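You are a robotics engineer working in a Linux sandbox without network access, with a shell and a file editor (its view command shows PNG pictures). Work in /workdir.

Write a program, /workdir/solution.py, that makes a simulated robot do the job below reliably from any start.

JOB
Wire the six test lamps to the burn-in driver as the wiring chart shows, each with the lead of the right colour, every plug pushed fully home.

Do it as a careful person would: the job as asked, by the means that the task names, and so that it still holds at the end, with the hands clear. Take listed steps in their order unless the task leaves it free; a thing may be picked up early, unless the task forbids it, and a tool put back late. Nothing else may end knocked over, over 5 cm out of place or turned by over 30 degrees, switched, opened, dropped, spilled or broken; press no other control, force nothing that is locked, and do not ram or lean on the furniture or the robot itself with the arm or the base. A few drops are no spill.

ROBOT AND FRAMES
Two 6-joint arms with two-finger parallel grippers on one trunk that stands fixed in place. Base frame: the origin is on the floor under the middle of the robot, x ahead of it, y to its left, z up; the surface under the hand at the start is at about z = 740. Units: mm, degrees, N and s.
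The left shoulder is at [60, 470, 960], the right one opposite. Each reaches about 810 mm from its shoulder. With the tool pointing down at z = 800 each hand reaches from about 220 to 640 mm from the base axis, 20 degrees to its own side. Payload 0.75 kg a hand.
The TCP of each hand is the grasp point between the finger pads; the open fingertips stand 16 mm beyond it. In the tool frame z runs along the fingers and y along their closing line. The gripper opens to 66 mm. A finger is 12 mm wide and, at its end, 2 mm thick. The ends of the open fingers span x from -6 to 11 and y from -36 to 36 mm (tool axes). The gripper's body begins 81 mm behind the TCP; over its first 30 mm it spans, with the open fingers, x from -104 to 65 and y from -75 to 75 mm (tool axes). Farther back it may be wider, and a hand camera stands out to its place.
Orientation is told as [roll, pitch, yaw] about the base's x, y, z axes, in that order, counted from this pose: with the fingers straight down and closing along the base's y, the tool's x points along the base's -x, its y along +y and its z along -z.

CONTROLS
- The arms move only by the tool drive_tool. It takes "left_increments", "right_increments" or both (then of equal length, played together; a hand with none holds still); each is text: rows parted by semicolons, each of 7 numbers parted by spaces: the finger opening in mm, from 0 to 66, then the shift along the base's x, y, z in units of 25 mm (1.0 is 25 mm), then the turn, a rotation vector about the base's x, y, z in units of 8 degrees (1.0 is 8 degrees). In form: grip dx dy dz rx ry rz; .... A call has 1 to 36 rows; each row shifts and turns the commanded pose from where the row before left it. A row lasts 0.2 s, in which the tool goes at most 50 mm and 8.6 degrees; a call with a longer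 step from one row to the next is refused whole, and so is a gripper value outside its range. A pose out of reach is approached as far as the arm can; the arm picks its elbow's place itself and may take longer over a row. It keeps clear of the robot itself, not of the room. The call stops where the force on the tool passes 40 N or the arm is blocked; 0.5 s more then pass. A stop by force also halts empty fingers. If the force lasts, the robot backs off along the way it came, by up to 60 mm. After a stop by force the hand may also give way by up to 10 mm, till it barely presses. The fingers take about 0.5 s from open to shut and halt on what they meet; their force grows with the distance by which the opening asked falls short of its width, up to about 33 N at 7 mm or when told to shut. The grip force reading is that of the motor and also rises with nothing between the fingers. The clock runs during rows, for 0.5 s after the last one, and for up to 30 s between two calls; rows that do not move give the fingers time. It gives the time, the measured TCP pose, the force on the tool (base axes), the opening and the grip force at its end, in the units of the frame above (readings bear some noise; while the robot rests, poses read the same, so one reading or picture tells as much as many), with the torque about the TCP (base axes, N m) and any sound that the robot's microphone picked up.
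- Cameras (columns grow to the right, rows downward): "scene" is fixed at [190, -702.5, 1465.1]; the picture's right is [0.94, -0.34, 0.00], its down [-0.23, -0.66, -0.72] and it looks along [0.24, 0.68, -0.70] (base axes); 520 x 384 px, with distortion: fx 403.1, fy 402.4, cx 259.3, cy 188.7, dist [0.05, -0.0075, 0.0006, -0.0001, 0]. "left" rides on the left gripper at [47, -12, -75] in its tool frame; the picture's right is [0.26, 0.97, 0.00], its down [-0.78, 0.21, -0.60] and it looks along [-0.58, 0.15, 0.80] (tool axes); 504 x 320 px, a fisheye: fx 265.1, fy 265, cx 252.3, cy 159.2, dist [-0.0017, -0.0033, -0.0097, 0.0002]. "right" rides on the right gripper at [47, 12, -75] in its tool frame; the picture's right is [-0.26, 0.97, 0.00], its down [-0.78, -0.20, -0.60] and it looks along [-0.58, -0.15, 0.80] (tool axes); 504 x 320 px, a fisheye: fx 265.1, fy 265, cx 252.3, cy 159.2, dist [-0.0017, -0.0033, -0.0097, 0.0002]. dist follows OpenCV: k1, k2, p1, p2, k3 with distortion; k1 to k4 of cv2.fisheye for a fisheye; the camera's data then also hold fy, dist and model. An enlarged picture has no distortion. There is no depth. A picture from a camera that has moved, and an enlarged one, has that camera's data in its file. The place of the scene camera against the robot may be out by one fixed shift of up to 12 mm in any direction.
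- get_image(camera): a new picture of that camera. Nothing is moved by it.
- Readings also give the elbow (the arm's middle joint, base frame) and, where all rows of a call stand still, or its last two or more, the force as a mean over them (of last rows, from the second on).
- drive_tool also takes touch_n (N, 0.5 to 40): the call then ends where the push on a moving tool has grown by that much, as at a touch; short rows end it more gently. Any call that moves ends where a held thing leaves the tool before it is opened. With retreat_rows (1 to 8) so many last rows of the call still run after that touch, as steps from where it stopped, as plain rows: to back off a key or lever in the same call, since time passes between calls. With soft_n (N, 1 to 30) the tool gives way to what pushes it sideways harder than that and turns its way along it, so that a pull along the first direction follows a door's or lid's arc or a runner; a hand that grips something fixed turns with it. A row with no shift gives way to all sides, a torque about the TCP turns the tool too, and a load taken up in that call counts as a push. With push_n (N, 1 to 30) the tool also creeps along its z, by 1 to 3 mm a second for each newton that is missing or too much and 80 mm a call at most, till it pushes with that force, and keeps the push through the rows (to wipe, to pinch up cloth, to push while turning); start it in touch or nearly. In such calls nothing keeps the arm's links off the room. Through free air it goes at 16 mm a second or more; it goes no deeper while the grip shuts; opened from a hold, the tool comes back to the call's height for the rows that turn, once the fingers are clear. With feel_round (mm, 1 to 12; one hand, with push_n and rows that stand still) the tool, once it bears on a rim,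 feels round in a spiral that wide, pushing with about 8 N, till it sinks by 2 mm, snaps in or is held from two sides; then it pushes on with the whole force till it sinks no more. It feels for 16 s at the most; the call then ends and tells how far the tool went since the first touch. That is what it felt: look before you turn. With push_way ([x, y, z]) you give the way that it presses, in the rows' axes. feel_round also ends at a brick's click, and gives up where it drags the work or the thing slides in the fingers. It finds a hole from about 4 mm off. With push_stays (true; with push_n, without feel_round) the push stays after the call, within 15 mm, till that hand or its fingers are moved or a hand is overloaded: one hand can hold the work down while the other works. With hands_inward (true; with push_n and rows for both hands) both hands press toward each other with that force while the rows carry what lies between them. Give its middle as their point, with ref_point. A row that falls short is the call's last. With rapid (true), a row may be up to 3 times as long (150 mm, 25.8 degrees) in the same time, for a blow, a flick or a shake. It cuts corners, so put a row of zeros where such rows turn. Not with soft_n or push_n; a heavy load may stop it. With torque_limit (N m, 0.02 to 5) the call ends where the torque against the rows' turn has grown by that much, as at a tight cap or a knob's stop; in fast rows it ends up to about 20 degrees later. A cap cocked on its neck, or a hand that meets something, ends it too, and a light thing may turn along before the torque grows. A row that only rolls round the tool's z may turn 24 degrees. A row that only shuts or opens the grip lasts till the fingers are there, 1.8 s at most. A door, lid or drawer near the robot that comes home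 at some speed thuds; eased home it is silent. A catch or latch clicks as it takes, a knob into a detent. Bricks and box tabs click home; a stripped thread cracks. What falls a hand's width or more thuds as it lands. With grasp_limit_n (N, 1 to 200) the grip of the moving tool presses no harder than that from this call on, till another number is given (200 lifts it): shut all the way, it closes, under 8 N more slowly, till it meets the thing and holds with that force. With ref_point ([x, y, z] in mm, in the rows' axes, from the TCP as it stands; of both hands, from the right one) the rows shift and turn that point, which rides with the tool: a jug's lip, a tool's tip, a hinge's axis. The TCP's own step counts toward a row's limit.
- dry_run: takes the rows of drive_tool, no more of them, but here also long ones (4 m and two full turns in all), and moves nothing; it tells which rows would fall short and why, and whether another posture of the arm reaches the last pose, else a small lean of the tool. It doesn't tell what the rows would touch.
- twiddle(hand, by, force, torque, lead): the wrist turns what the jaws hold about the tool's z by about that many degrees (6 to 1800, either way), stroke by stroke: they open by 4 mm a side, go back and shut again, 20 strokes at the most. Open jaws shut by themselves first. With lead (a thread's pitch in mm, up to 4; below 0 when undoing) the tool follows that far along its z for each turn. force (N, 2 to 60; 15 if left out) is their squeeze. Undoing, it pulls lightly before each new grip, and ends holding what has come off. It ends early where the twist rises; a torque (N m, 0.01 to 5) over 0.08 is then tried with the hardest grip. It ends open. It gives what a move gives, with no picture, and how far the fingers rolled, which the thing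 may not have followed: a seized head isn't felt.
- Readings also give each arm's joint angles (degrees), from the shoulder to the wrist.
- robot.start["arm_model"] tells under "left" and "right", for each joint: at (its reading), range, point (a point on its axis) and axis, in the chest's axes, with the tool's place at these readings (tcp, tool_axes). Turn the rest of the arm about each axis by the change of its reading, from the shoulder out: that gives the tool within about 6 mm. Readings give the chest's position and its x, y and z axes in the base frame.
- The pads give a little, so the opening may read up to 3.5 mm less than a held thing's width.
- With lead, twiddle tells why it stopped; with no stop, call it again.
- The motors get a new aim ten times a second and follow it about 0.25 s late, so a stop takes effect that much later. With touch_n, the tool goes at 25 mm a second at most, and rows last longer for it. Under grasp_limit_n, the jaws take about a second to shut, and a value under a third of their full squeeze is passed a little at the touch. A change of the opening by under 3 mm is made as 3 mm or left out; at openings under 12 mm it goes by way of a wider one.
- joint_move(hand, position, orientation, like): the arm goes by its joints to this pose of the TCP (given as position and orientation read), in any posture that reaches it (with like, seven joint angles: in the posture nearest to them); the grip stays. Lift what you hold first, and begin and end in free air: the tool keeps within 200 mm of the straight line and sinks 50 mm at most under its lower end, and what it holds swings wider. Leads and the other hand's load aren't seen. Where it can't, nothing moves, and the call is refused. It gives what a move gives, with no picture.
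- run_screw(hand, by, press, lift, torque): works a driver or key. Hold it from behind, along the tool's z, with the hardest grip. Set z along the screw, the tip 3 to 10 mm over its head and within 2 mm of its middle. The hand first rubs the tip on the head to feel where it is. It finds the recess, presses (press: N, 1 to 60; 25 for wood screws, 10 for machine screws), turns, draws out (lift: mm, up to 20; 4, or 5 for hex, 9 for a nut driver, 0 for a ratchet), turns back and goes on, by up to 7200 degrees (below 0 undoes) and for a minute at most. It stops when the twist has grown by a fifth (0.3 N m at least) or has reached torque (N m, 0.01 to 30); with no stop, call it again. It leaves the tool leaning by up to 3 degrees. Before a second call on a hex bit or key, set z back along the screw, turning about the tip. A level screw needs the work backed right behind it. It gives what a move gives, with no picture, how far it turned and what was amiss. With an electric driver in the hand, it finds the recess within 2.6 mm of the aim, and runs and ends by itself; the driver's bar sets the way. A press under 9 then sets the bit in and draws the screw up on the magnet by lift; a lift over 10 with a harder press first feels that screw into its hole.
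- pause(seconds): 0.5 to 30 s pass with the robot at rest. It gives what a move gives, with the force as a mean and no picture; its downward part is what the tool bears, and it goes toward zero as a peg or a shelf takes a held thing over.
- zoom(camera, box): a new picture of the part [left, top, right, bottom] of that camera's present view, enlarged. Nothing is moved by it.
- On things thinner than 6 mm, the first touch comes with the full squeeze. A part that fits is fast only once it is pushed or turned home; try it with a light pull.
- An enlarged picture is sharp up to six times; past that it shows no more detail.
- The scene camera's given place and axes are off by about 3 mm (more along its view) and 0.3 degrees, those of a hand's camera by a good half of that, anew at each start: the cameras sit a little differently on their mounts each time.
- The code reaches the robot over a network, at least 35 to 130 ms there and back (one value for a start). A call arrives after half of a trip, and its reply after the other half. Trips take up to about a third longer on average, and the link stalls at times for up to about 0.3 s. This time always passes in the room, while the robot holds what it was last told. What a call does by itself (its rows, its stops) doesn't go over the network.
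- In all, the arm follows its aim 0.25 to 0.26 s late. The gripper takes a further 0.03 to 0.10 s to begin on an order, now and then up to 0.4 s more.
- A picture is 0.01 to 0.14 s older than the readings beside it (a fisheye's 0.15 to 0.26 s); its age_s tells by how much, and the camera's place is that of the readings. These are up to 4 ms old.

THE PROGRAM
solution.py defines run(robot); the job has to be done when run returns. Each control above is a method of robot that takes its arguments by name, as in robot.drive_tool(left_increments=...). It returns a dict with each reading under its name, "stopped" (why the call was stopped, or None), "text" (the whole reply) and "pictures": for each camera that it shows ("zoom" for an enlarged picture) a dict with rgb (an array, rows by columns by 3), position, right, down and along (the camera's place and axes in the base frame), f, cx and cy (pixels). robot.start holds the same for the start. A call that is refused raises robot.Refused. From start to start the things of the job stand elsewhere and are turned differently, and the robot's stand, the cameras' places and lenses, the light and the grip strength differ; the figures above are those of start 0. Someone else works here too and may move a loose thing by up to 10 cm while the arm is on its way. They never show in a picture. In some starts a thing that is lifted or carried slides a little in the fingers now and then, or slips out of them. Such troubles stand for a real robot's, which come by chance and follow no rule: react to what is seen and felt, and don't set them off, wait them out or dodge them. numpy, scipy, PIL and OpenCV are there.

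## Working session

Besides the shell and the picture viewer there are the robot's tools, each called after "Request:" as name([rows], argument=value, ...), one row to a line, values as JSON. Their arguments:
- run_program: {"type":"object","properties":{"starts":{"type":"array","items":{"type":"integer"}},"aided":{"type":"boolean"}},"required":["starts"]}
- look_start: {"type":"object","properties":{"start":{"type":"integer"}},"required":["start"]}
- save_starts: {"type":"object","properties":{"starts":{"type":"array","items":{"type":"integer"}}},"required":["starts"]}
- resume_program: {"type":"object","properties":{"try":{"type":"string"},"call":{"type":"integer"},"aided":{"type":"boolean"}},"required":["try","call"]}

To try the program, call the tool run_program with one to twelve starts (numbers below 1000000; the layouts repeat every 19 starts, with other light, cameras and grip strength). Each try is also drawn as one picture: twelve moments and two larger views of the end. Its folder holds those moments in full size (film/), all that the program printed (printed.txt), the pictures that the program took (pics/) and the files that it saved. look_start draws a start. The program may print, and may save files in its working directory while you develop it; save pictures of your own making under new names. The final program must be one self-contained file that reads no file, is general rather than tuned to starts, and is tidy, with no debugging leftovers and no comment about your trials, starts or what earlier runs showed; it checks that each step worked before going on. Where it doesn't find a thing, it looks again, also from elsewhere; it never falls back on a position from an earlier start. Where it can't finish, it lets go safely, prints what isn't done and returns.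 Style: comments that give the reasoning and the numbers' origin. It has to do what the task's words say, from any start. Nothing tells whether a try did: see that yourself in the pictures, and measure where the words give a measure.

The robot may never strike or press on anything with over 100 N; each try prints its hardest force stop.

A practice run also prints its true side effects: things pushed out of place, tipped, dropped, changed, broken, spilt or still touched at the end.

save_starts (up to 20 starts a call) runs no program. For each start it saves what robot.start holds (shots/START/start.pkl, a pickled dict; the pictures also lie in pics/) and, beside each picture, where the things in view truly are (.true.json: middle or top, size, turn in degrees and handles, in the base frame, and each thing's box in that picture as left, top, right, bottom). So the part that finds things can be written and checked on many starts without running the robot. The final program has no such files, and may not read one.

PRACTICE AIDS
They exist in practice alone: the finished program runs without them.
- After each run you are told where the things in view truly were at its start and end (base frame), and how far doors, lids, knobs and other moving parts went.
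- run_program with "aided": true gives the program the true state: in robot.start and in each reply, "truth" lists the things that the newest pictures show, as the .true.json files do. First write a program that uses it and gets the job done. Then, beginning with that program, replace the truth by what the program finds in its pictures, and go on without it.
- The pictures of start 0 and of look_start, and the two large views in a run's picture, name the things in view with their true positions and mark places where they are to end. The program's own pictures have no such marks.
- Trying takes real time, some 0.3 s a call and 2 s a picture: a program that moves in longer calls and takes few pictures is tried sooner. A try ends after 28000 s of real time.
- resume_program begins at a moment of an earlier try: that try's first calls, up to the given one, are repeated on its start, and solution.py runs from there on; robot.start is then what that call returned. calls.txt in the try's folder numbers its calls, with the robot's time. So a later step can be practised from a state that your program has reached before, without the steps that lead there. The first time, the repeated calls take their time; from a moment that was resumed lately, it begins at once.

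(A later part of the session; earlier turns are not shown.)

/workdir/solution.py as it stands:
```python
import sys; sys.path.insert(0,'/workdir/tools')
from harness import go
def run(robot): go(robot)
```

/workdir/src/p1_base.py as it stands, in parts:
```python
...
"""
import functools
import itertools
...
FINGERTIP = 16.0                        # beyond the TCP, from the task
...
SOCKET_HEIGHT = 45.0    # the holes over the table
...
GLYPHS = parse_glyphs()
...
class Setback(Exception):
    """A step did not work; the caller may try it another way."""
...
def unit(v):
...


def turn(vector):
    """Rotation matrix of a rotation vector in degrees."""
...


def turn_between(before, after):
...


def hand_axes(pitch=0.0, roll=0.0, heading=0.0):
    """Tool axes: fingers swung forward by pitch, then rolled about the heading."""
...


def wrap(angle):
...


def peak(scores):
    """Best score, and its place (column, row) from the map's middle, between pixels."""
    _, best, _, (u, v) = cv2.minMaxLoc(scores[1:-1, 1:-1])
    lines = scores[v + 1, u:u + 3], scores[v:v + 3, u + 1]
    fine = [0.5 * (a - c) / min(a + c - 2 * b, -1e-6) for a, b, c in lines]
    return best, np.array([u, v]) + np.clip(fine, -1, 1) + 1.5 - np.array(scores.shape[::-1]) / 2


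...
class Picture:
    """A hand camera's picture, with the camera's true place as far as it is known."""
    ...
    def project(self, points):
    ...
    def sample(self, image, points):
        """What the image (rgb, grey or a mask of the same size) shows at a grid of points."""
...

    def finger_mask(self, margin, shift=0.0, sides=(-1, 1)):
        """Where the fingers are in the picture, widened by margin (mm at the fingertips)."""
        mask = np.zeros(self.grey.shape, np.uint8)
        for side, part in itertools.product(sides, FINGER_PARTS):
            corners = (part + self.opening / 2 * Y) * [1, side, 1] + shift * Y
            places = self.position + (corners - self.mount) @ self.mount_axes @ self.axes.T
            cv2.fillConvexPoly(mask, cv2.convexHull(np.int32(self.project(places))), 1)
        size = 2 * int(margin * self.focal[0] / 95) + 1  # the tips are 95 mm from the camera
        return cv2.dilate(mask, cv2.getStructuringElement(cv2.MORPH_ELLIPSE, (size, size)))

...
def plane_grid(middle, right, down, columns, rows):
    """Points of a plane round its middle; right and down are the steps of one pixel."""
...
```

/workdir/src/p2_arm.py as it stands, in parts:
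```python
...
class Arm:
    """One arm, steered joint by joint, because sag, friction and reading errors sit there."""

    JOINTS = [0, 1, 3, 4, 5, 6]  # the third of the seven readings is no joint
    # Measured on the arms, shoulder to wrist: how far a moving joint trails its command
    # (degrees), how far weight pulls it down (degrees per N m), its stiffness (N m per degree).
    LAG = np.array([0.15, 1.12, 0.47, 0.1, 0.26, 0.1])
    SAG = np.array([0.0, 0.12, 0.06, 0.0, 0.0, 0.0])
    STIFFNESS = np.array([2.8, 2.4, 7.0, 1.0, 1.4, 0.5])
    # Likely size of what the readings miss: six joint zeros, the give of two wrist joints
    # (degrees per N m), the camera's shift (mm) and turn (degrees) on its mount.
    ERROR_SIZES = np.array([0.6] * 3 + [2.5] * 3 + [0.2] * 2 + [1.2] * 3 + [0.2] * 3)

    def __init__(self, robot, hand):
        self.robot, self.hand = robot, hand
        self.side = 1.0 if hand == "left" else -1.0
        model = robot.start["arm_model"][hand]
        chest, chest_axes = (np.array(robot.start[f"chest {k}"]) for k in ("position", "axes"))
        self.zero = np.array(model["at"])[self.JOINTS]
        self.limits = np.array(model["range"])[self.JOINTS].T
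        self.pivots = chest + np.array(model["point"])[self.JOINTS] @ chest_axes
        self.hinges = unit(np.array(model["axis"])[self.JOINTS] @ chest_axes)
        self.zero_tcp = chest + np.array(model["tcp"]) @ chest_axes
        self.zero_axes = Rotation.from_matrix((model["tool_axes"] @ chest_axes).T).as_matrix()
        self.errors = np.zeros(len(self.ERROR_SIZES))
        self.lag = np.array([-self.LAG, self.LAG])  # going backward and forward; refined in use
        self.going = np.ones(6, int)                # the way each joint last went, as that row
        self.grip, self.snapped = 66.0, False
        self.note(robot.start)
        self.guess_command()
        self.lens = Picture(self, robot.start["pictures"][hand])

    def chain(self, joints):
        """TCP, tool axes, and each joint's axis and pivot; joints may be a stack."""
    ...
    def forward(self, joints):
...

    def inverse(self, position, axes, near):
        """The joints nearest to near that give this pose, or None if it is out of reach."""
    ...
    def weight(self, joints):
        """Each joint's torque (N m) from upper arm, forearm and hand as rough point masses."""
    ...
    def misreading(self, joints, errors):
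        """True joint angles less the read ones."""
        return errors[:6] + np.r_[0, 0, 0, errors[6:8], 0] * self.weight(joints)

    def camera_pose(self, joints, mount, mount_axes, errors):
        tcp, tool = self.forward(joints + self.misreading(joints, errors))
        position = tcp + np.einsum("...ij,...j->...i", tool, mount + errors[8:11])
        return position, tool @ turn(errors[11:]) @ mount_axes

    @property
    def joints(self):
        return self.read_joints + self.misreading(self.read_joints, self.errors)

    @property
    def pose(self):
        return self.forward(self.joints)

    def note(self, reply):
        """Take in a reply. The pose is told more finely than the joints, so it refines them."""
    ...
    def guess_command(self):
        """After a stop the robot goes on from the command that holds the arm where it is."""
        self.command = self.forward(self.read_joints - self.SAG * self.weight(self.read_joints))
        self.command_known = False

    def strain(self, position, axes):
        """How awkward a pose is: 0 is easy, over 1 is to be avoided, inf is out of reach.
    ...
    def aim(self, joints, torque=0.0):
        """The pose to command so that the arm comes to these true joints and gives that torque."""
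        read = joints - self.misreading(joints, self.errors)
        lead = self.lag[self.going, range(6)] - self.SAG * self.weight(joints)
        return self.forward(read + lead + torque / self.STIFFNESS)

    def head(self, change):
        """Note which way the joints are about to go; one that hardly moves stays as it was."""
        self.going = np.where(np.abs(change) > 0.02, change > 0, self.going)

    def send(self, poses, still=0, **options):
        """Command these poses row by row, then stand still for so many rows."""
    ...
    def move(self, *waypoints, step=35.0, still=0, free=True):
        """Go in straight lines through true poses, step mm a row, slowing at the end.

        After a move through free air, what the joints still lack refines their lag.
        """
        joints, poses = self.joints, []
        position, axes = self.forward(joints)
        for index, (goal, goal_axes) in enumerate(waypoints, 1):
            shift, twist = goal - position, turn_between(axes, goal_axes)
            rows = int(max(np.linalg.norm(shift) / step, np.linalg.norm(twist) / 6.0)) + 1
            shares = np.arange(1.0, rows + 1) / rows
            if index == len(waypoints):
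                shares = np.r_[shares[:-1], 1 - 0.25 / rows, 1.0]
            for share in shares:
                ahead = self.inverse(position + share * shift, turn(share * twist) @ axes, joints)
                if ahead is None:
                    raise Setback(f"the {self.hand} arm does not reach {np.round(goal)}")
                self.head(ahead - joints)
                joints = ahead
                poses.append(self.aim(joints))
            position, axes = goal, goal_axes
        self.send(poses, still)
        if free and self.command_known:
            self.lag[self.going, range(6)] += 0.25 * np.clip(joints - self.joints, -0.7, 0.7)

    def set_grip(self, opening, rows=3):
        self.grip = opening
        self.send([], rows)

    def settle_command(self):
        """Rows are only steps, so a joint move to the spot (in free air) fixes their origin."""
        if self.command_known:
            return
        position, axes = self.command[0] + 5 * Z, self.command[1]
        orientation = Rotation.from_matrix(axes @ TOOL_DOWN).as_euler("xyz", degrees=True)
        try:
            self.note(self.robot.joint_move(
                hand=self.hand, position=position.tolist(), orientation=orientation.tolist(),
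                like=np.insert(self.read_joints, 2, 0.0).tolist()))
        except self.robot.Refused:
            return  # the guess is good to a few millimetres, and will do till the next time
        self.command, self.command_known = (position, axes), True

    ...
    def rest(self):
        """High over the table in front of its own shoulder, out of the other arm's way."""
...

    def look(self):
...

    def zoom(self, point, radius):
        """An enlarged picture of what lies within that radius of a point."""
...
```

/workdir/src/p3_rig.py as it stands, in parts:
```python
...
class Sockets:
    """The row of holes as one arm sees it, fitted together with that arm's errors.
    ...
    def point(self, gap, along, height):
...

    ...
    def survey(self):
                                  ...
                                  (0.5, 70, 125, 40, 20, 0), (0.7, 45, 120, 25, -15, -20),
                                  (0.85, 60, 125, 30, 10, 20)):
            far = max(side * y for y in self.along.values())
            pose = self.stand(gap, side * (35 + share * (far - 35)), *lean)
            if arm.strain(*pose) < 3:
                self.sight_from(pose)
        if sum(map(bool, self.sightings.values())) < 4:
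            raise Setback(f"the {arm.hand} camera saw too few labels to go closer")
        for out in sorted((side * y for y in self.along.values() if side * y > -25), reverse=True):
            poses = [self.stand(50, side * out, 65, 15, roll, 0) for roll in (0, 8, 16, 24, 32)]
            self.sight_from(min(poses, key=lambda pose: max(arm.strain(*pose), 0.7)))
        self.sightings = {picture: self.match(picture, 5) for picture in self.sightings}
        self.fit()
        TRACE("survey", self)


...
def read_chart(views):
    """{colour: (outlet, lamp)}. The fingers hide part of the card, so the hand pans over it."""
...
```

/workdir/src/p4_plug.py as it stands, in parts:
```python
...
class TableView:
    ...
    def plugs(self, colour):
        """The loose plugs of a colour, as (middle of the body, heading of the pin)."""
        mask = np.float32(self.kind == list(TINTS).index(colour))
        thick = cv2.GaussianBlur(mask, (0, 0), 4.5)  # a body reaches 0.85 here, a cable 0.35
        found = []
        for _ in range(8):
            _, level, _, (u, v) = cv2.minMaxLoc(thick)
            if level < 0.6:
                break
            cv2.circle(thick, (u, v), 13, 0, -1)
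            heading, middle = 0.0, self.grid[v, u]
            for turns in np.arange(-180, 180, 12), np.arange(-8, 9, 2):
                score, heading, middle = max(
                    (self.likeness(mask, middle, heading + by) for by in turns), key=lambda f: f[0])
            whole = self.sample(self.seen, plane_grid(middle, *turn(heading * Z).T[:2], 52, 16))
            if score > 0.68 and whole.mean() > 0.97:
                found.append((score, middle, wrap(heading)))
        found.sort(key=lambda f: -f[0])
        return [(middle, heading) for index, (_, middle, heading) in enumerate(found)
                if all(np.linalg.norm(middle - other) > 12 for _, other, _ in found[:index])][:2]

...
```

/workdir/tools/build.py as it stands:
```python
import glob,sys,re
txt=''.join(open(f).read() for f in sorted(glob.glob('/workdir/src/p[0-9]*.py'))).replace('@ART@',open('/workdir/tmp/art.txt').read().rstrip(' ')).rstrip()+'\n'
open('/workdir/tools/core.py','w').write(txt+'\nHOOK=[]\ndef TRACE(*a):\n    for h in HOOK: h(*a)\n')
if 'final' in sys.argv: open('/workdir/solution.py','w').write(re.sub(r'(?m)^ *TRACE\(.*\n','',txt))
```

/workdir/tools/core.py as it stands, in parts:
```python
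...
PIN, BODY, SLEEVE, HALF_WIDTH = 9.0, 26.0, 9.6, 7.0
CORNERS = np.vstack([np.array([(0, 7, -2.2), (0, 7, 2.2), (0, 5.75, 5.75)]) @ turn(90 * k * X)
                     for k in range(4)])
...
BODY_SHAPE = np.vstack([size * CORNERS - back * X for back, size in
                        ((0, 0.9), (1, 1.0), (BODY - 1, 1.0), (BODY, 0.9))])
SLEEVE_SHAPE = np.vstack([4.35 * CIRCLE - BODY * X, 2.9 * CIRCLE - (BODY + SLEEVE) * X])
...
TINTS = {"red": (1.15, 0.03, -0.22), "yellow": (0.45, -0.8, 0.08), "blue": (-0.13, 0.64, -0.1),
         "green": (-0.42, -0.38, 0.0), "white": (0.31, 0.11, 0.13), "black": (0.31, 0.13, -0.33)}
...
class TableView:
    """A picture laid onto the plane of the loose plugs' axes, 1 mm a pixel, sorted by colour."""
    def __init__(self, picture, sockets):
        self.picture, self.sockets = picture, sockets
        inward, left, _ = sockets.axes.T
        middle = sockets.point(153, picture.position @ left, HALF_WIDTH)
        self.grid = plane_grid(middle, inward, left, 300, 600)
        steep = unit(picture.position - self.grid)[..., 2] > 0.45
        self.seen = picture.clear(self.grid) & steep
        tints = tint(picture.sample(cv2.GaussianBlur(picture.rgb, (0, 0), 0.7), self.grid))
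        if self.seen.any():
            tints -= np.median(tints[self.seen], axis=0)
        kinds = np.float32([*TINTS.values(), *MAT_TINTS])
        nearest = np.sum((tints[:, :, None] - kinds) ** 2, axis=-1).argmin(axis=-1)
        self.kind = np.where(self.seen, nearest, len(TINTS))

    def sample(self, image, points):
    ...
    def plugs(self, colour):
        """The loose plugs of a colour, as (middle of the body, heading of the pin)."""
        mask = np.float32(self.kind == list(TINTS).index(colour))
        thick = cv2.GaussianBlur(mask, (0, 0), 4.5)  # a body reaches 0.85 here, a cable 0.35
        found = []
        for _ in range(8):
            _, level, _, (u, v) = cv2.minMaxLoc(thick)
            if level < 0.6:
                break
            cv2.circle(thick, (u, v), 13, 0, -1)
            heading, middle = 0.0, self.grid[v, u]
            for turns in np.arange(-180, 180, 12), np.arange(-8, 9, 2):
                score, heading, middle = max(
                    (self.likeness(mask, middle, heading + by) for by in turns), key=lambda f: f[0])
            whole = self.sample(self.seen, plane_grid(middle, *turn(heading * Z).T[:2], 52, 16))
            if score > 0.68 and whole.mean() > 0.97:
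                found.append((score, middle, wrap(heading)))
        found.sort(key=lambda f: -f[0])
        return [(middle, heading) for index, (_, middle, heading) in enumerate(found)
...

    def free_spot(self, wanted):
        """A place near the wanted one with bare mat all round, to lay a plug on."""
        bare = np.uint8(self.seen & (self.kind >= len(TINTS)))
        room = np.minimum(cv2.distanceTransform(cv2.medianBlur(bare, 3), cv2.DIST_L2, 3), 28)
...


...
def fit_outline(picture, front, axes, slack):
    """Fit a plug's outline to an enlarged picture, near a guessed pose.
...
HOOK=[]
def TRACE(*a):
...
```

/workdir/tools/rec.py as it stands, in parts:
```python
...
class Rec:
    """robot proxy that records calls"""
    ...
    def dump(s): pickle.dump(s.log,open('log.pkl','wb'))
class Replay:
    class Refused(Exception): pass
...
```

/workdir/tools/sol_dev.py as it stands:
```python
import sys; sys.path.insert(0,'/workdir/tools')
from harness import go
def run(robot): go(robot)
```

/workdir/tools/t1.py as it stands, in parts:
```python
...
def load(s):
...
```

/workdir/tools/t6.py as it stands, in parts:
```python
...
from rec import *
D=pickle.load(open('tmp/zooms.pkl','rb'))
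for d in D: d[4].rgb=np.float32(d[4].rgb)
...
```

```bash
cd /workdir && cp -r src tmp/src_v1 && python3 - <<'E'
import re
def sub(f,a,b,n=1):
    s=open(f).read();assert s.count(a)>=1,(f,a);open(f,'w').write(s.replace(a,b) if n==0 else s.replace(a,b,n))
def cut(f,a,b,new=''):
    s=open(f).read();i=s.index(a);j=s.index(b,i);open(f,'w').write(s[:i]+new+s[j:])
f='src/p2_arm.py'
sub(f,"[0.15, 1.12, 0.47, 0.1, 0.26, 0.1]","[0.17, 1.17, 0.47, 0.15, 0.2, 0.17]")
sub(f,"[0.0, 0.12, 0.06, 0.0, 0.0, 0.0]","[0.0, 0.125, 0.06, 0.5, 0.5, 0.0]")
sub(f,"        self.robot, self.hand = robot, hand\n","        self.robot, self.hand, self.other = robot, hand, None\n")
cut(f,"        self.lag = np.array([-self.LAG","        self.grip, self.snapped","""        self.lag = self.LAG.copy()  # refined in use
        self.going = np.ones(6)     # the way each joint last went
""")
sub(f,"        self.command_known = False\n","        self.free_moves = 0\n")
cut(f,"        read = joints - self.misreading(joints, self.errors)\n","    def head(",'''        weight = self.weight(joints)
        lead = self.going * self.lag
        lead[1] *= 0.4 + weight[1] / 20  # the shoulder's friction grows with its load
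        lead += torque / self.STIFFNESS - self.SAG * weight
        return self.forward(joints - self.misreading(joints, self.errors) + lead)

''')
sub(f,"change > 0, self.going)","np.sign(change), self.going)")
sub(f,"""                self.guess_command()
                raise""","""                for arm in self, self.other:
                    arm.note(reply)
                    arm.guess_command()
                raise""")
sub(f,'''        """Go in straight lines through true poses, step mm a row, slowing at the end.

        After a move through free air, what the joints still lack refines their lag.
        """''','''        """Go in straight lines through true poses, step mm a row, slowing at the end."""''')
cut(f,"        if free and self.command_known:","    def set_grip",'''        if free:
            self.learn(joints)

    def learn(self, wanted):
        """Where a move through free air ended tells the lag, and the origin of the rows' steps."""
        self.free_moves += 1
        gain = max(1 / (self.free_moves + 0.5), 0.2)
        (position, axes), (implied, implied_axes) = self.command, self.aim(self.joints)
        self.command = (position + gain * np.clip(implied - position, -3, 3),
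                        turn(gain * np.clip(turn_between(axes, implied_axes), -1, 1)) @ axes)
        self.lag += 0.05 * self.going * np.clip(wanted - self.joints, -0.5, 0.5)

''')
cut(f,"    def settle_command","    @property\n    def rest")
sub(f,"After a stop the robot goes on from the command that holds the arm where it is.","After a stop both arms go on from the command that holds them where they are.")
f='src/p3_rig.py'
sub(f,"if side * y > -25)","if side * y > -42)")
f='src/p4_plug.py'
sub(f,"[(0, 7, -2.2), (0, 7, 2.2), (0, 5.75, 5.75)]","[(0, 6.8, -2.2), (0, 6.8, 2.2), (0, 5.6, 5.6)]")
sub(f,"""sockets.point(153, picture.position @ left, HALF_WIDTH)
        self.grid = plane_grid(middle, inward, left, 300, 600)""","""sockets.point(150, picture.position @ left, HALF_WIDTH)
        self.grid = plane_grid(middle, inward, left, 330, 600)""")
sub(f,"""        self.kind = np.where(self.seen, nearest, len(TINTS))
""","""        # The black lamps and the white driver are left out.
        self.kind = np.where(self.seen & (sockets.gap(self.grid) > 4), nearest, len(TINTS))
""")
sub(f,"""        thick = cv2.GaussianBlur(mask""","""        bridged = cv2.morphologyEx(mask, cv2.MORPH_CLOSE, disc(11))  # across another lead's cable
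        mask = np.where(self.kind < len(TINTS), bridged, mask)
        thick = cv2.GaussianBlur(mask""")
sub(f,"""        bare = np.uint8(self.seen & (self.kind >= len(TINTS)))""","""        bare = np.uint8(self.seen & (self.kind >= len(TINTS)) & (self.sockets.gap(self.grid) > 30))""")
f='src/p1_base.py'
sub(f,"cv2.dilate(mask, cv2.getStructuringElement(cv2.MORPH_ELLIPSE, (size, size)))","cv2.dilate(mask, disc(size))")
sub(f,"def peak(scores):",'''def disc(size):
    return cv2.getStructuringElement(cv2.MORPH_ELLIPSE, (size, size))


def peak(scores):''')
open('tools/ed.py','w').write('''def sub(f,a,b):
    f='/workdir/src/'+f if '/' not in f else f
    s=open(f).read();assert s.count(a)==1,(f,s.count(a),a);open(f,'w').write(s.replace(a,b))
def cut(f,a,b,new=''):
    f='/workdir/src/'+f if '/' not in f else f
    s=open(f).read();assert s.count(a)==1,(f,s.count(a),a);i=s.index(a);j=s.index(b,i) if b else len(s);open(f,'w').write(s[:i]+new+s[j:])
''')
E
cat > src/p6_hand.py <<'E'
# ---------------------------------------------------------------- handling a plug

# Corners of the hand that could meet a lamp (tool axes, one side). Those of a finger count from
# its inner face; the others are the rail, the housing and the camera.
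FINGER_CORNERS = np.array([(-3, 2, 16), (8, 2, 16), (-26, 33, -45), (28, 33, -45)])
BODY_CORNERS = np.array([(-20, 77, -72), (22, 77, -72), (-30, 77, -95), (30, 77, -95),
                         (-35, 25, -85), (-104, 25, -97), (65, 25, -70)])
LAMP_HEIGHT = 120.0
PITCHES = (10, 15, 20, 25, 30, 35)  # less: knuckles meet the panel; more: fingers meet the table
ROLLS = (0, 8, 16, 24)              # toward the arm's own shoulder, which shortens its reach
SKEWS = (0, 15, -15, 30, -30, 45, -45)  # of the hand against a plug; closing turns the plug
TWIST = np.linspace(0.0, 12.0, 5)   # the roll, row by row, that goes with a push


def planned_hold(pitch):
    """Where the plug's front face is to lie in the tool's axes, for a hand pitched like this.

    The fingertips end 1.5 mm over the table, and the knuckles 4 mm behind the front face.
    """
    sine, cosine = np.sin(np.radians(pitch)), np.cos(np.radians(pitch))
    ahead = max(16.0, 26 * cosine - 45 * sine + 4)
    below = FINGERTIP * cosine + 7.5 * sine + 1.5 - HALF_WIDTH
    return np.array([ahead, 0.0, -below]) @ hand_axes(pitch)


def grasp_pose(middle, heading, pitch):
    axes = hand_axes(pitch, 0, heading)
    return middle + BODY / 2 * turn(heading * Z)[:, 0] - axes @ planned_hold(pitch), axes


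def grasp_opening(skew):
    """Leaves some 5 mm to each side of the body."""
    return 25.0 + abs(skew) / 3


def shifted(pose, shift):
    return pose[0] + shift, pose[1]


def backed(pose, distance):
    """The pose drawn back along the fingers."""
    return shifted(pose, -distance * pose[1][:, 2])


class Hand:
    """What one arm does with a plug."""

    def __init__(self, arm):
        self.arm = arm
        self.sockets = Sockets(arm)
        self.front, self.pitch = None, None  # of the plug at the fingers, as in planned_hold
        self.source = None                   # the pose in which a carried plug can be put back

    def cost(self, pose, opening=2 * HALF_WIDTH):
        """The arm's strain in a pose; inf if the hand would touch a lamp or the driver."""
        side = np.vstack([FINGER_CORNERS + opening / 2 * Y, BODY_CORNERS])
        corners = pose[0] + np.vstack([side, side * [1, -1, 1]]) @ pose[1].T
        low = corners[:, 2] < self.sockets.table + LAMP_HEIGHT + 3
        return np.inf if np.any(low & (self.sockets.gap(corners) < 2)) else self.arm.strain(*pose)

    def grasp_cost(self, middle, heading, pitch, skew):
        pose = grasp_pose(middle, heading + skew, pitch)
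        return self.cost(pose, grasp_opening(skew)) + (skew / 33) ** 2

    def socket_pose(self, name, gap, roll, pitch=None):
        """The pose that holds a plug's front face that far before a hole, in line with it.

        It is for the plug at the fingers, or with a pitch for one that is held as planned.
        """
        front, pitch = (self.front, self.pitch) if pitch is None else (planned_hold(pitch), pitch)
        axes = hand_axes(pitch, -roll * self.arm.side, self.sockets.heading)
        return self.sockets.point(gap, self.sockets.along[name], SOCKET_HEIGHT) - axes @ front, axes

    def best_roll(self, name, pitch):
        """(cost, roll) for plugging in there; only a hole seen from close by will do."""
        if self.sockets.trust.get(name, 0.0) < 1.5:
            return np.inf, 0
        return min((self.cost(self.socket_pose(name, 0, roll, pitch))
                    + roll / 100 + ((pitch - 22) / 25) ** 2, roll) for roll in ROLLS)

    def best_lean(self, name):
        """(cost, roll, pitch) for working at a socket."""
        return min((*self.best_roll(name, pitch), pitch) for pitch in PITCHES)

    def travel(self, pose, height=95.0, **options):
        """Go to a pose by way of that height over the table, above the plugs already in."""
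        position, axes = self.arm.pose
        level = self.sockets.table + height
        over = [(np.r_[p[:2], level], a) for p, a in ((position, axes), pose) if p[2] < level - 2]
        self.arm.move(*over, pose, **options)

    def viewpoint(self, spot):
        """(cost, pose) to see a spot between the open fingertips, from 200 mm."""
        sight = np.array([-36.0, 12.0 * self.arm.side, 105.0])
        options = []
        for pitch, roll in itertools.product((-10, 0, 10, 20), (0, 15, 30)):
            axes = hand_axes(pitch, -roll * self.arm.side)
            pose = spot - axes @ sight, axes
            options.append((self.cost(pose, 66.0) + (pitch + 10 + roll) / 50, pose))
        return min(options, key=lambda option: option[0])

    def face(self, spot):
        cost, pose = self.viewpoint(spot)
        if cost == np.inf:
            raise Setback(f"the {self.arm.hand} camera cannot look at {np.round(spot)}")
        self.arm.grip = 66.0
        self.travel(pose, still=1)

    def holding(self):
        """The body is 14 mm wide, 16 over its corners, and the pads give by up to 3.5 mm."""
        return self.arm.grip == 0 and 10.5 <= self.arm.opening <= 15.0

    def close_on(self, pose, pitch):
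        """Shut the fingers where they are, which is only nearly the planned pose."""
        self.pitch = pitch
        self.front = planned_hold(pitch) + (pose[0] - self.arm.pose[0]) @ pose[1] * [1, 0, 1]
        self.arm.set_grip(0.0)
        if not self.holding():
            raise Setback(f"the fingers closed to {self.arm.opening} mm, which is no plug")

    def take(self, colour, middle, heading, pitch, skew, lift=0.0):
        """Pick a plug up by its sides; it may have been moved, so look again from close by."""
        arm = self.arm
        arm.grip = 50.0
        self.travel(backed(grasp_pose(middle, heading + skew, pitch), 75), height=80, still=1)
        near = [(place, way) for place, way in TableView(arm.look(), self.sockets).plugs(colour)
                if np.linalg.norm((place - middle)[:2]) < 30 and abs(wrap(way - heading)) < 25]
        if not near:
            raise Setback(f"the {colour} plug is no longer where it was seen")
        middle, heading = min(near, key=lambda plug: np.linalg.norm(plug[0] - middle))
        pose = grasp_pose(middle, heading + skew, pitch)
        # Other cables may hang over the plug. Shut fingers cannot straddle one; they come down
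        # over the pin, sweep backward 5 mm above the body, and open only then.
        over = shifted(pose, (2 * HALF_WIDTH + 3.5) * Z)
        entries = (shifted(over, ahead * turn(heading * Z)[:, 0]) for ahead in (24, 16, 8))
        entry = next((p for p in entries if self.cost(p) < self.cost(over) + 1), over)
        arm.grip = 3.0
        arm.move(shifted(entry, 45 * Z), entry, over, step=20, free=False)
        TRACE("over", arm.pose[0] - over[0])
        arm.set_grip(grasp_opening(skew), 1)
        arm.move(shifted(pose, lift * Z), step=8, free=False)
        TRACE("down", arm.pose[0] - pose[0])
        if arm.pose[0][2] - pose[0][2] > 4.5 + lift:
            raise Setback(f"the fingers do not get down beside the {colour} plug")
        self.close_on(pose, pitch)
        self.source = pose

    def pull_out(self, name):
        """Take a plug that hangs in its socket but would not go home, to set it in afresh."""
        _, roll, pitch = self.best_lean(name)
        pose = self.socket_pose(name, 4, roll, pitch)
        self.arm.grip = 30.0
        self.travel(backed(pose, 45))
        self.arm.move(shifted(pose, -3 * Z), step=12, free=False)  # such a plug droops
        self.close_on(pose, pitch)
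        below = self.sockets.point(80, self.sockets.along[name], HALF_WIDTH)
        self.source = grasp_pose(below, self.sockets.heading, pitch)
        self.arm.move(self.socket_pose(name, 35, roll), step=5, free=False)

    def measure_hold(self):
        """See how the plug lies in the fingers: it may have slid or tilted on the way."""
        if not self.holding():
            raise Setback("the plug has slipped out of the fingers")
        tcp, tool = self.arm.pose
        front, axes = tcp + tool @ self.front, tool @ hand_axes(self.pitch).T
        picture = self.arm.zoom(front - 16 * axes[:, 0], 24)
        score, seen, tilt = fit_outline(picture, front, axes, 3)
        TRACE("hold", self, picture, front, axes, score, seen, tilt)
        if score < 0.45:
            raise Setback("the plug does not lie in the fingers as it should")
        # Sideways the picture is exact. Otherwise it scatters by 1 mm and 3 degrees, more than
        # the grasp does, so it counts only where it differs by over twice that.
        ahead, aside, up = (seen - front) @ axes
        if max(abs(ahead), abs(up), abs(tilt) / 3) < 2.3:
            seen, tilt = front + aside * axes[:, 1], 0.0
        self.front, self.pitch = (seen - tcp) @ tool, self.pitch - tilt

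    def plug_gap(self):
        """How far the front face of the plug at the fingers is from the panel."""
        tcp, tool = self.arm.pose
        return self.sockets.gap(tcp + tool @ self.front)

    def press(self, name, force, rolls, aside=0.0):
        """Push the plug along the hole with a force, while the hand goes through these rolls.

        The joints are springs: each is told to lead by what gives its share of that force.
        Merely aiming deeper would tilt the plug, since the wrist is the softest. Twisting frees
        both the pin and the joints from their friction.
        """
        arm, inward = self.arm, self.sockets.axes[:, 0]
        gap, joints, poses = self.plug_gap(), arm.joints, []
        for index, roll in enumerate(rolls):
            pose = shifted(self.socket_pose(name, gap - bool(index and force), roll), aside)
            ahead = arm.inverse(*pose, joints)
            if ahead is None:
                raise Setback(f"socket {name} is out of reach")
            if index:
                arm.head(ahead - joints)
                _, _, hinges, pivots = arm.chain(ahead)
                levers = (self.sockets.hole(name) - pivots) / 1000
                poses.append(arm.aim(ahead, np.sum(hinges * np.cross(levers, force * inward), 1)))
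            joints = ahead
        with contextlib.suppress(Setback):  # with the joints' friction, it may read over 40 N
            arm.send(poses, still=1)
        TRACE("press", self, name, force, rolls[-1])

    def plug_in(self, name):
        """Carry the held plug to a socket, set its pin into the hole and push it home."""
        arm, (_, left, _) = self.arm, self.sockets.axes.T
        _, roll = self.best_roll(name, self.pitch)
        # The hole takes a pin that is 2 mm off. After a miss the next tries go round it.
        for aside in (0 * Z, 0 * Z, 2.5 * Z, -2.5 * Z, 2.5 * left, -2.5 * left):
            self.travel(shifted(self.socket_pose(name, 60, roll), 30 * Z), height=85, still=1)
            self.measure_hold()
            if self.cost(self.socket_pose(name, 5, roll)) > 4:
                raise Setback("the plug has slid too far in the fingers")
            # Come down close to the panel, inside the cables that hang in front of it.
            near, nearer, touch = (shifted(self.socket_pose(name, gap, roll), aside)
                                   for gap in (20, PIN + 3, PIN - 3))
            arm.move(shifted(near, 25 * Z), near, step=20, free=False)
            arm.move(nearer, step=5)
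            TRACE("before", self, name)
            arm.move(touch, step=3, free=False)
            self.press(name, 7, [roll, roll], aside)
            if self.plug_gap() < PIN - 0.5:
                self.press(name, 17, roll + TWIST, aside)  # the fingers slip from 20 N on
            if arm.snapped or self.plug_gap() < PIN / 2:
                self.open()
                return self.push_home(name, roll, self.pitch)
            arm.move(near, step=6, free=False)
        raise Setback(f"the pin did not find socket {name}")

    def push_home(self, name, roll, pitch):
        """Push a plug from behind, the fingertips astride its sleeve, harder till it snaps."""
        arm = self.arm
        self.pitch = pitch
        self.front = FINGER_CORNERS[0] * [1, 0, 1] + (BODY * X + 2 * Z) @ hand_axes(pitch)
        arm.move(self.socket_pose(name, PIN, roll), step=12, free=False)
        TRACE("before", self, name)
        arm.set_grip(8.0, 1)  # the sleeve is 8.7 mm thick where it meets the body
        arm.move(self.socket_pose(name, 1, roll), step=4, free=False)
        for force in (20, 26, 32, 38):
            self.press(name, force, roll + TWIST)
            self.press(name, 0, roll + TWIST[::-1])
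            if arm.snapped or self.plug_gap() < -6:
                break
        gap = self.plug_gap()  # a plug waits 3 mm out till it snaps; with none, nothing resists
        self.let_go()
        if not -6 < gap < (4.5 if arm.snapped else 1.5):
            raise Setback(f"the plug did not go home in socket {name}")

    def push_again(self, name):
        _, roll, pitch = self.best_lean(name)
        self.arm.grip, self.arm.snapped = 22.0, False
        self.travel(shifted(self.socket_pose(name, BODY, roll, pitch), 35 * Z))
        self.push_home(name, roll, pitch)

    def inspect(self, name):
        """How far the plug in a socket seems to stand out from the panel; nan if none is seen."""
        inward = self.sockets.axes[:, 0]
        hole = self.sockets.hole(name)
        self.face(hole - 16 * inward)
        picture = self.arm.zoom(hole - 18 * inward, 28)
        score, front, tilt = fit_outline(picture, hole, self.sockets.axes, 0)
        sight = front - picture.position
        front += sight * (hole[2] - front[2]) / sight[2]
        TRACE("inspect", self, name, picture, score, front, tilt)
        return self.sockets.gap(front) if score > 0.4 else np.nan

    def lay_down(self, pose):
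        self.travel(shifted(pose, 2 * Z), free=False)
        self.let_go()

    def open(self):
        """Take the push off first, or the hand would spring forward as the fingers open."""
        self.source = None
        self.arm.send([self.arm.aim(self.arm.joints)])
        self.arm.set_grip(22.0, 2)

    def let_go(self):
        self.open()
        self.arm.move(backed(self.arm.pose, 45), step=20, free=False)

    def recover(self):
        """After a setback: put a carried plug back, and get the open hand into free air."""
        for _ in range(4):
            source, self.source = self.source, None
            try:
                if source and self.arm.opening > 2:
                    self.lay_down(source)
                elif self.arm.pose[0][2] < self.sockets.table + 80:
                    self.let_go()
                return
            except Setback as trouble:
                print(trouble)


E
cat > src/p7_job.py <<'E'
# ---------------------------------------------------------------- the job

TRIES = 10     # for each socket
CABLE = 420.0  # a lead's length, from the pictures


class Job:
    """Decides which plug goes next and with which hand, and keeps track of what is done."""

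    def __init__(self, robot):
        left, right = Arm(robot, "left"), Arm(robot, "right")
        left.other, right.other = right, left
        self.hands = [Hand(left), Hand(right)]
        self.busy = None       # the hand that is over the work
        self.colours = {}      # socket: the colour that the chart wants there
        self.holes = {}        # socket: its place
        self.loose = {}        # socket: where its plug was last seen
        self.home = {}         # socket: how far its plug seemed to stand out when just pushed home
        self.doubtful = set()  # sockets in which a plug may hang without being home
        self.tries = dict.fromkeys(GLYPHS, 0)
        self.grasps = []       # those tried so far, as (socket, hand, pitch, skew)

    def use(self, hand):
        """One hand works at a time; the other waits at its rest."""
        if self.busy not in (None, hand):
            self.busy.travel(self.busy.arm.rest)
        self.busy = hand
        return hand

    def attempt(self, step, *arguments, times=1):
        """Run a step till it works, at most so many times; tell whether it did."""
        for _ in range(times):
            try:
                step(*arguments)
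                return True
            except Setback as trouble:
                print(trouble)
                if self.busy:
                    self.busy.recover()
        return False

    def survey(self, hand):
        self.use(hand).arm.grip = 66.0
        hand.sockets.survey()

    def learn_wiring(self):
        chart = read_chart(self.use(hand).sockets for hand in self.hands[::-1])
        print("chart:", chart)
        for colour, names in chart.items():
            for name in names:
                sockets = self.hand_for(name).sockets
                if name in sockets.along:
                    self.colours[name], self.holes[name] = colour, sockets.hole(name)
                    self.loose[name] = sockets.point(100, sockets.along[name], HALF_WIDTH)

    @functools.cache
    def hand_for(self, name):
        return min(self.hands, key=lambda hand: hand.best_lean(name))

    def open_sockets(self, colour=None):
        return [name for name, wanted in self.colours.items()
                if name not in self.home and colour in (None, wanted)]

    def spots(self, gap):
        """Places to look at that cover a strip of the mat, from right to left."""
        return [self.hands[int(along <= 0)].sockets.point(gap, along, HALF_WIDTH)
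                for along in range(-360, 361, 120)]

    def view(self, spot, liked):
        hand = self.use(min(self.hands, key=lambda h: h.viewpoint(spot)[0] - 1.5 * (h is liked)))
        hand.face(spot)
        return TableView(hand.arm.look(), hand.sockets)

    def new_plugs(self, view, colour, known):
        """The plugs of a colour in a view that are neither known nor in a socket."""
        eye = view.picture.position
        seated = [view.sockets.hole(name) - BODY / 2 * X - eye for name in self.home
                  if self.colours[name] == colour and name in view.sockets.along]
        return [(middle, heading) for middle, heading in view.plugs(colour)
                if all(np.linalg.norm(np.cross(unit(middle - eye), way)) > 14 for way in seated)
                and all(np.linalg.norm((middle - other)[:2]) > 25 for other, _ in known)]

    def allot(self, colour, plugs):
        """{socket: plug}. Least squares keeps left and right, so the cable makes no loop."""
        names = self.open_sockets(colour)
        apart = np.subtract.outer([self.loose[n][1] for n in names], [p[1] for p, _ in plugs])
        pairs = {names[i]: plugs[k] for i, k in zip(*linear_sum_assignment(apart ** 2))}
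        self.loose.update((name, middle) for name, (middle, _) in pairs.items())
        return pairs

    def scan(self):
        views = [self.view(spot, self.busy) for spot in self.spots(70)]
        for colour in TINTS:
            plugs = []
            for view in views:
                plugs += self.new_plugs(view, colour, plugs)
            self.allot(colour, plugs)
            TRACE("scan", colour, plugs)

    def find(self, name):
        """The plug for a socket: where it was, from either side of that, else anywhere."""
        colour, last, plugs = self.colours[name], self.loose[name], []
        spots = [last + 10 * X + aside * Y for aside in (0, 60, -60)]
        spots += sorted(self.spots(50) + self.spots(150), key=lambda s: np.linalg.norm(s - last))
        for spot in spots:
            if min(hand.viewpoint(spot)[0] for hand in self.hands) < 5:
                plugs += self.new_plugs(self.view(spot, self.hand_for(name)), colour, plugs)
            if len(plugs) >= len(self.open_sockets(colour)):
                break
        found = self.allot(colour, plugs)
        if name not in found:
            self.tries[name] += 3
            raise Setback(f"no loose {colour} plug was found for socket {name}")
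        return found[name]

    def partner(self, name):
        """The socket for the other end of the same lead."""
        return next((other for other, colour in self.colours.items()
                     if other != name and colour == self.colours[name]), name)

    def harm(self, first, later):
        """How much harder the plug for one socket is to take once another socket is filled."""
        hole, start, plug = self.holes[first], self.loose[first], self.loose[later]
        # A cable leaves its socket straight toward the robot, stiff at first and ever softer.
        back, aside, _ = hole - plug
        harm = np.exp((40 - back) / 45 - (aside / (24 + 0.15 * abs(back))) ** 4)
        if later == self.partner(first):  # an end that goes far swings the other one round
            harm += min(0.3 * ((hole[1] - start[1]) / 150) ** 2, 1.0)
        elif (hole[1] - plug[1]) * (start[1] - plug[1]) < 0:  # a slack cable drags over others
            harm += 0.2 * (1 - abs(hole[1] - self.holes[self.partner(first)][1]) / CABLE)
        return harm + 0.25 * max(self.tries[first] - self.tries[later] - 3, 0)

    def next_socket(self):
        """The first of the order that does the least harm in all and leaves few leads half done."""
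        names = frozenset(name for name in self.open_sockets() if self.tries[name] < TRIES)
        harm = {pair: self.harm(*pair) for pair in itertools.permutations(names, 2)}
        partners = {name: self.partner(name) for name in names}

        @functools.cache
        def best(left):
            begun = sum(partners[name] not in left for name in left)
            return min(((sum(harm[name, later] for later in left - {name}) + 0.1 * begun
                         + best(left - {name})[0], name) for name in left), default=(0.0, None))

        return best(names)[1]

    def choose_grasp(self, name, middle, heading, onward):
        """(cost, hand, pitch, skew) of the easiest grasp, other than those that failed."""
        options = []
        for hand, pitch in itertools.product(self.hands, PITCHES):
            then = hand.best_roll(name, pitch)[0] if onward else 0.0
            options += [(then + hand.grasp_cost(middle, heading, pitch, skew)
                         + 0.5 * self.grasps.count((name, hand, pitch, skew)), hand, pitch, skew)
                        for skew in SKEWS if then < np.inf]
        return min(options, key=lambda option: option[0], default=(np.inf, None, 0, 0))

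    def turn_round(self, name, middle, heading):
        """Lay a plug that cannot go in as it lies nearer to its socket, with the pin forward."""
        cost, hand, pitch, skew = self.choose_grasp(name, middle, heading, onward=False)
        if cost > 8:
            self.tries[name] += 3
            raise Setback(f"the {self.colours[name]} plug lies out of reach")
        way = self.holes[name] - middle
        wanted = middle + (way[0] - 95) * X + np.clip(way[1], -60, 60) * Y
        spot = self.view(wanted, hand).free_spot(wanted)
        spot[2] = hand.sockets.table + HALF_WIDTH
        TRACE("turn", hand, pitch, spot)
        self.grasps.append((name, hand, pitch, skew))
        self.use(hand).take(self.colours[name], middle, heading, pitch, skew)
        hand.lay_down(grasp_pose(spot, 0.0, pitch))
        self.loose[name] = spot

    def fill(self, name):
        if name in self.doubtful:
            self.doubtful.remove(name)
            hand = self.use(self.hand_for(name))
            hand.pull_out(name)
        else:
            middle, heading = self.find(name)
            cost, hand, pitch, skew = self.choose_grasp(name, middle, heading, onward=True)
            TRACE("fill", self, name, middle, heading, cost, pitch, skew, hand)
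            if cost > 5:
                return self.turn_round(name, middle, heading)
            self.grasps.append((name, hand, pitch, skew))
            # Every third try grips 3 mm higher, above a cable that may lie against the plug.
            lift = 3.0 * (self.tries[name] % 3 == 2)
            self.use(hand).take(self.colours[name], middle, heading, pitch, skew, lift)
        self.doubtful.add(name)
        hand.arm.snapped = False
        hand.plug_in(name)
        self.doubtful.remove(name)
        self.home[name] = np.nan
        self.home[name] = self.use(self.hand_for(name)).inspect(name)

    def check(self, name):
        """Push a plug again unless it looks as it did; two looks agree to about 1 mm."""
        hand = self.use(self.hand_for(name))
        if not hand.inspect(name) < min(self.home[name] + 1.5, 4.0):
            try:
                hand.push_again(name)
            except Setback:
                del self.home[name]
                self.doubtful.add(name)
                raise
            self.home[name] = hand.inspect(name)

    def prepare(self):
        for hand in self.hands:
            self.attempt(hand.travel, hand.arm.rest, times=2)
        if all(self.attempt(self.survey, hand, times=3) for hand in self.hands):
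            if self.attempt(self.learn_wiring, times=2):
                self.attempt(self.scan, times=2)

    def wire(self):
        for _ in range(3):
            while name := self.next_socket():
                TRACE("state", self)
                self.attempt(self.fill, name)
                self.tries[name] += 1
            # A cable may have pulled at a plug since it went in, so all are looked over.
            done = sorted(self.home, key=lambda name: -self.busy.arm.side * self.holes[name][1])
            for name in done:
                self.attempt(self.check, name)
            if len(self.home) == len(done):
                break


def run(robot):
    job = Job(robot)
    try:
        job.prepare()
        job.wire()
    except robot.Refused as refusal:
        print("the robot refused a call:", refusal)
        if job.busy:
            job.busy.recover()
    job.attempt(job.use, None, times=3)
    missing = [name for name in GLYPHS if name not in job.home]
    print(f"Not done: no plug is home in {', '.join(missing)}." if missing
          else "All twelve plugs are home.")
    TRACE("end", job)
E
sed -i 's/^import functools/import contextlib\nimport functools/' src/p1_base.py
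cat > tools/harness.py <<'E'
import sys; sys.path.insert(0,'/workdir/tools')
import core
from core import *
from rec import *
def draw(z,front,axes,txt=''):
    im=np.uint8(z.rgb[...,::-1]).copy()
    for sh in BODY_SHAPE,SLEEVE_SHAPE:
        cv2.polylines(im,[cv2.convexHull(np.int32(16*z.project(front+sh@axes.T)))],True,(255,0,255),1,cv2.LINE_AA,4)
    cv2.putText(im,txt,(5,25),0,.8,(0,255,255),2)
    return im
def go(robot,body=None):
    R=Rec(robot);K=[];F=open('trace.txt','w',buffering=1);t0=time.time()
    def now(): return next((x['time_s'] for _,_,x in R.log[::-1] if 'time_s' in x),0)
    def P(*a): print(*a,end=' ',file=F,flush=True)
    def both(*a):
        if a[0]!='chart:': print('#%d'%len(R.log),*[str(x)[:110] for x in a])
        P('<<',*a,'#%d>>'%len(R.log))
    core.print=both
    def v(x): return '('+','.join('%.1f'%c for c in x)+')'
    def hook(k,*a):
        if k=='survey':
            s=a[0];P(s.arm.hand,v([s.distance,s.heading,s.table]),' '.join('%s%.1f'%(n+':',t) for n,t in s.trust.items() if t>.9),'t',now(),'\n')
        elif k=='scan': P(a[0][:3],*['(%d,%d,%d)'%(*m[:2],h) for m,h in a[1]])
        elif k=='state':
            j=a[0];P('\n#%d t%d'%(len(R.log)-1,now()))
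            arms=[h.arm for h in j.hands];S=[h.sockets.sightings for h in j.hands]
            for h in j.hands:h.sockets.sightings={};h.arm.robot=None
            pickle.dump((arms,j),open('state_%d.pkl'%(len(R.log)-1),'wb'))
            for h,s in zip(j.hands,S):h.sockets.sightings=s;h.arm.robot=R
            if now()>LIMIT: raise R.Refused('dev time limit')
        elif k=='fill':
            j,n,m,hd,cost,p,sk,h=a;P(j.colours[n],n,h and h.arm.hand[0],'(%d,%d,%d)'%(m[0],m[1],hd),'c%.1f p%d s%d'%(cost,p,sk))
        elif k=='over': P('o%.1f'%a[0][2])
        elif k=='down': P('d'+v(a[0]))
        elif k=='hold':
            h,z,f,ax,s,seen,t=a;P('h%.2f'%s+v((seen-f)@ax)+'%d'%t);cv2.imwrite('hold_%03d.jpg'%len(R.log),draw(z,seen,ax@turn(-t*Y),'%d %.2f'%(len(R.log),s)));K.append((k,len(R.log)-1,h.arm.hand,z.position,z.axes,f,ax,h.front,h.pitch))
        elif k=='before':
            h,n=a;p,T=h.arm.pose;P('b'+v(((p+T@h.front-h.sockets.hole(n))@h.sockets.axes)[1:]))
        elif k=='press':
            h,n,f,r=a;P('F%d:%.1f'%(f,h.plug_gap())+'!'*('snap' in str(R.log[-1][2].get('heard')))+'S'*bool(R.log[-1][2]['stopped']))
        elif k=='turn': P('TURN',a[0].arm.hand,a[1],v(a[2]))
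        elif k=='note': P(*a)
        elif k=='inspect':
            h,n,z,s,f,t=a;P('I%s:%.2f'%(n,s)+v(((f-h.sockets.hole(n))@h.sockets.axes)[:2]));cv2.imwrite('insp_%03d.jpg'%len(R.log),draw(z,f,h.sockets.axes@turn(-t*Y),'%s %.2f'%(n,s)));K.append((k,len(R.log)-1,h.arm.hand,z.position,z.axes,h.sockets.hole(n),h.sockets.axes,n))
            for t in R.log[-1][2].get('truth') or []:
                if t['name'].endswith('plug') and np.linalg.norm(t['centre']-h.sockets.hole(n)+14*X)<19: P('[%s%d]'%(t['name'][:3],t['centre'][0]))
        elif k=='end':
            both('t',now(),'real',int(time.time()-t0),'heard',[str(x['heard'])[:30] for _,_,x in R.log if 'heard' in x and 'snap' not in str(x['heard'])],'snaps',sum('snap' in str(x.get('heard')) for _,_,x in R.log))
    HOOK.append(hook)
    try: (body or core.run)(R)
    finally: R.dump();pickle.dump(K,open('zooms.pkl','wb'))
LIMIT=900
E
python3 tools/build.py && cp tools/sol_dev.py solution.py && cat > tools/t7.py <<'E'
# plug detection against the truth, over all wide pictures of some runs
import sys; sys.path.insert(0,'/workdir/tools')
from core import *
from rec import *
import glob,collections
for run in sys.argv[1:]:
    R=Replay(run);f=min(glob.glob(f'runs/{run}/state_*.pkl'),key=lambda f:int(f.split('_')[-1][:-4]));arms,job=pickle.load(open(f,'rb'));H={h.arm.hand:h for h in job.hands}
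    C=collections.Counter();miss=collections.defaultdict(list);false=collections.defaultdict(list)
    for i,(n,k,x) in enumerate(R.log):
        if n!='get_image' or i<int(f.split('_')[-1][:-4])-16 or i>560: continue
        h=H[k['camera']];h.arm.note(R.log[i-1][2]);V=TableView(Picture(h.arm,x['pictures'][k['camera']]),h.sockets)
        S=h.sockets;ref='C' if h.arm.side>0 else '6';y0=140 if h.arm.side>0 else -150
        for c in TINTS:
            T=[(S.point(530-t['centre'][0],S.along[ref]+t['centre'][1]-y0,t['centre'][2]-740),t) for t in x['truth'] if t['name']==c+' plug']
            P=V.plugs(c)
            for p,t in T:
                if t['centre'][2]>760 or V.sample(V.seen,plane_grid(p,*turn((t['yaw']+90)*Z).T[:2],58,22)).mean()<.99: continue
                ok=[q for q in P if np.linalg.norm(q[0]-p)<9];C['n']+=1
                if not ok: miss[c,*map(int,t['centre'])].append(i)
            for m,hd in P:
                if c!='black' and all(np.linalg.norm(np.cross(unit(m-V.picture.position),p-V.picture.position))>14 for p,t in T): false[c,int(round(m[0],-1)),int(round(m[1],-1))].append(i)
    print(run,C,'\nmiss',dict(miss),'\nfalse',dict(false))
E
time python3 tools/t7.py 023_start0 023_start1 023_start4; python3 - <<'E'
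import sys; sys.path.insert(0,'/workdir/tools')
from core import *
from rec import *
arms,job=pickle.load(open('runs/023_start0/state_91.pkl','rb'));print(arms[0].weight(arms[0].joints),arms[1].weight(arms[1].joints))
E
```

```text
023_start0 Counter({'n': 109}) 
miss {} 
false {('blue', 500, -20): [222], ('white', 460, 200): [378], ('white', 460, 170): [398], ('yellow', 510, -10): [402, 486], ('yellow', 500, 10): [404], ('red', 510, 220): [408, 492], ('white', 520, -310): [423, 507]}
023_start1 Counter({'n': 96}) 
miss {} 
false {('blue', 520, -30): [169, 173], ('blue', 520, -40): [171, 226], ('blue', 520, 280): [279, 529], ('blue', 520, 300): [347]}
023_start4 Counter({'n': 88}) 
miss {('red', 489, 160, 749): [368]} 
false {('green', 520, -400): [491], ('blue', 510, 300): [504]}
[ 0.    5.44  4.83  0.    0.   -0.  ] [ 0.   11.85  4.7   0.23  0.14  0.  ]
real	1m25.586s
user	1m25.730s
sys	0m0.338s
```

```bash
cd /workdir && python3 - <<'E'
import sys; sys.path.insert(0,'tools')
from ed import *
f='p4_plug.py'
cut(f,"        mask = np.float32(self.kind == list","        thick = cv2","""        own = np.float32(self.kind == list(TINTS).index(colour))
        bridged = cv2.morphologyEx(own, cv2.MORPH_CLOSE, disc(11))  # across another lead's cable
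        mask = np.where(self.kind < len(TINTS), bridged, own)
""")
cut(f,"            whole = self.sample(","                found.append","""            outline = plane_grid(middle, *turn(heading * Z).T[:2], 52, 16)
            whole, body = self.sample(self.seen, outline), self.sample(own, outline[3:-3, 15:-15])
            if score > 0.68 and whole.mean() > 0.97 and body.mean() > 0.5:
""")
E
python3 tools/build.py
```

```text
(no output)
```

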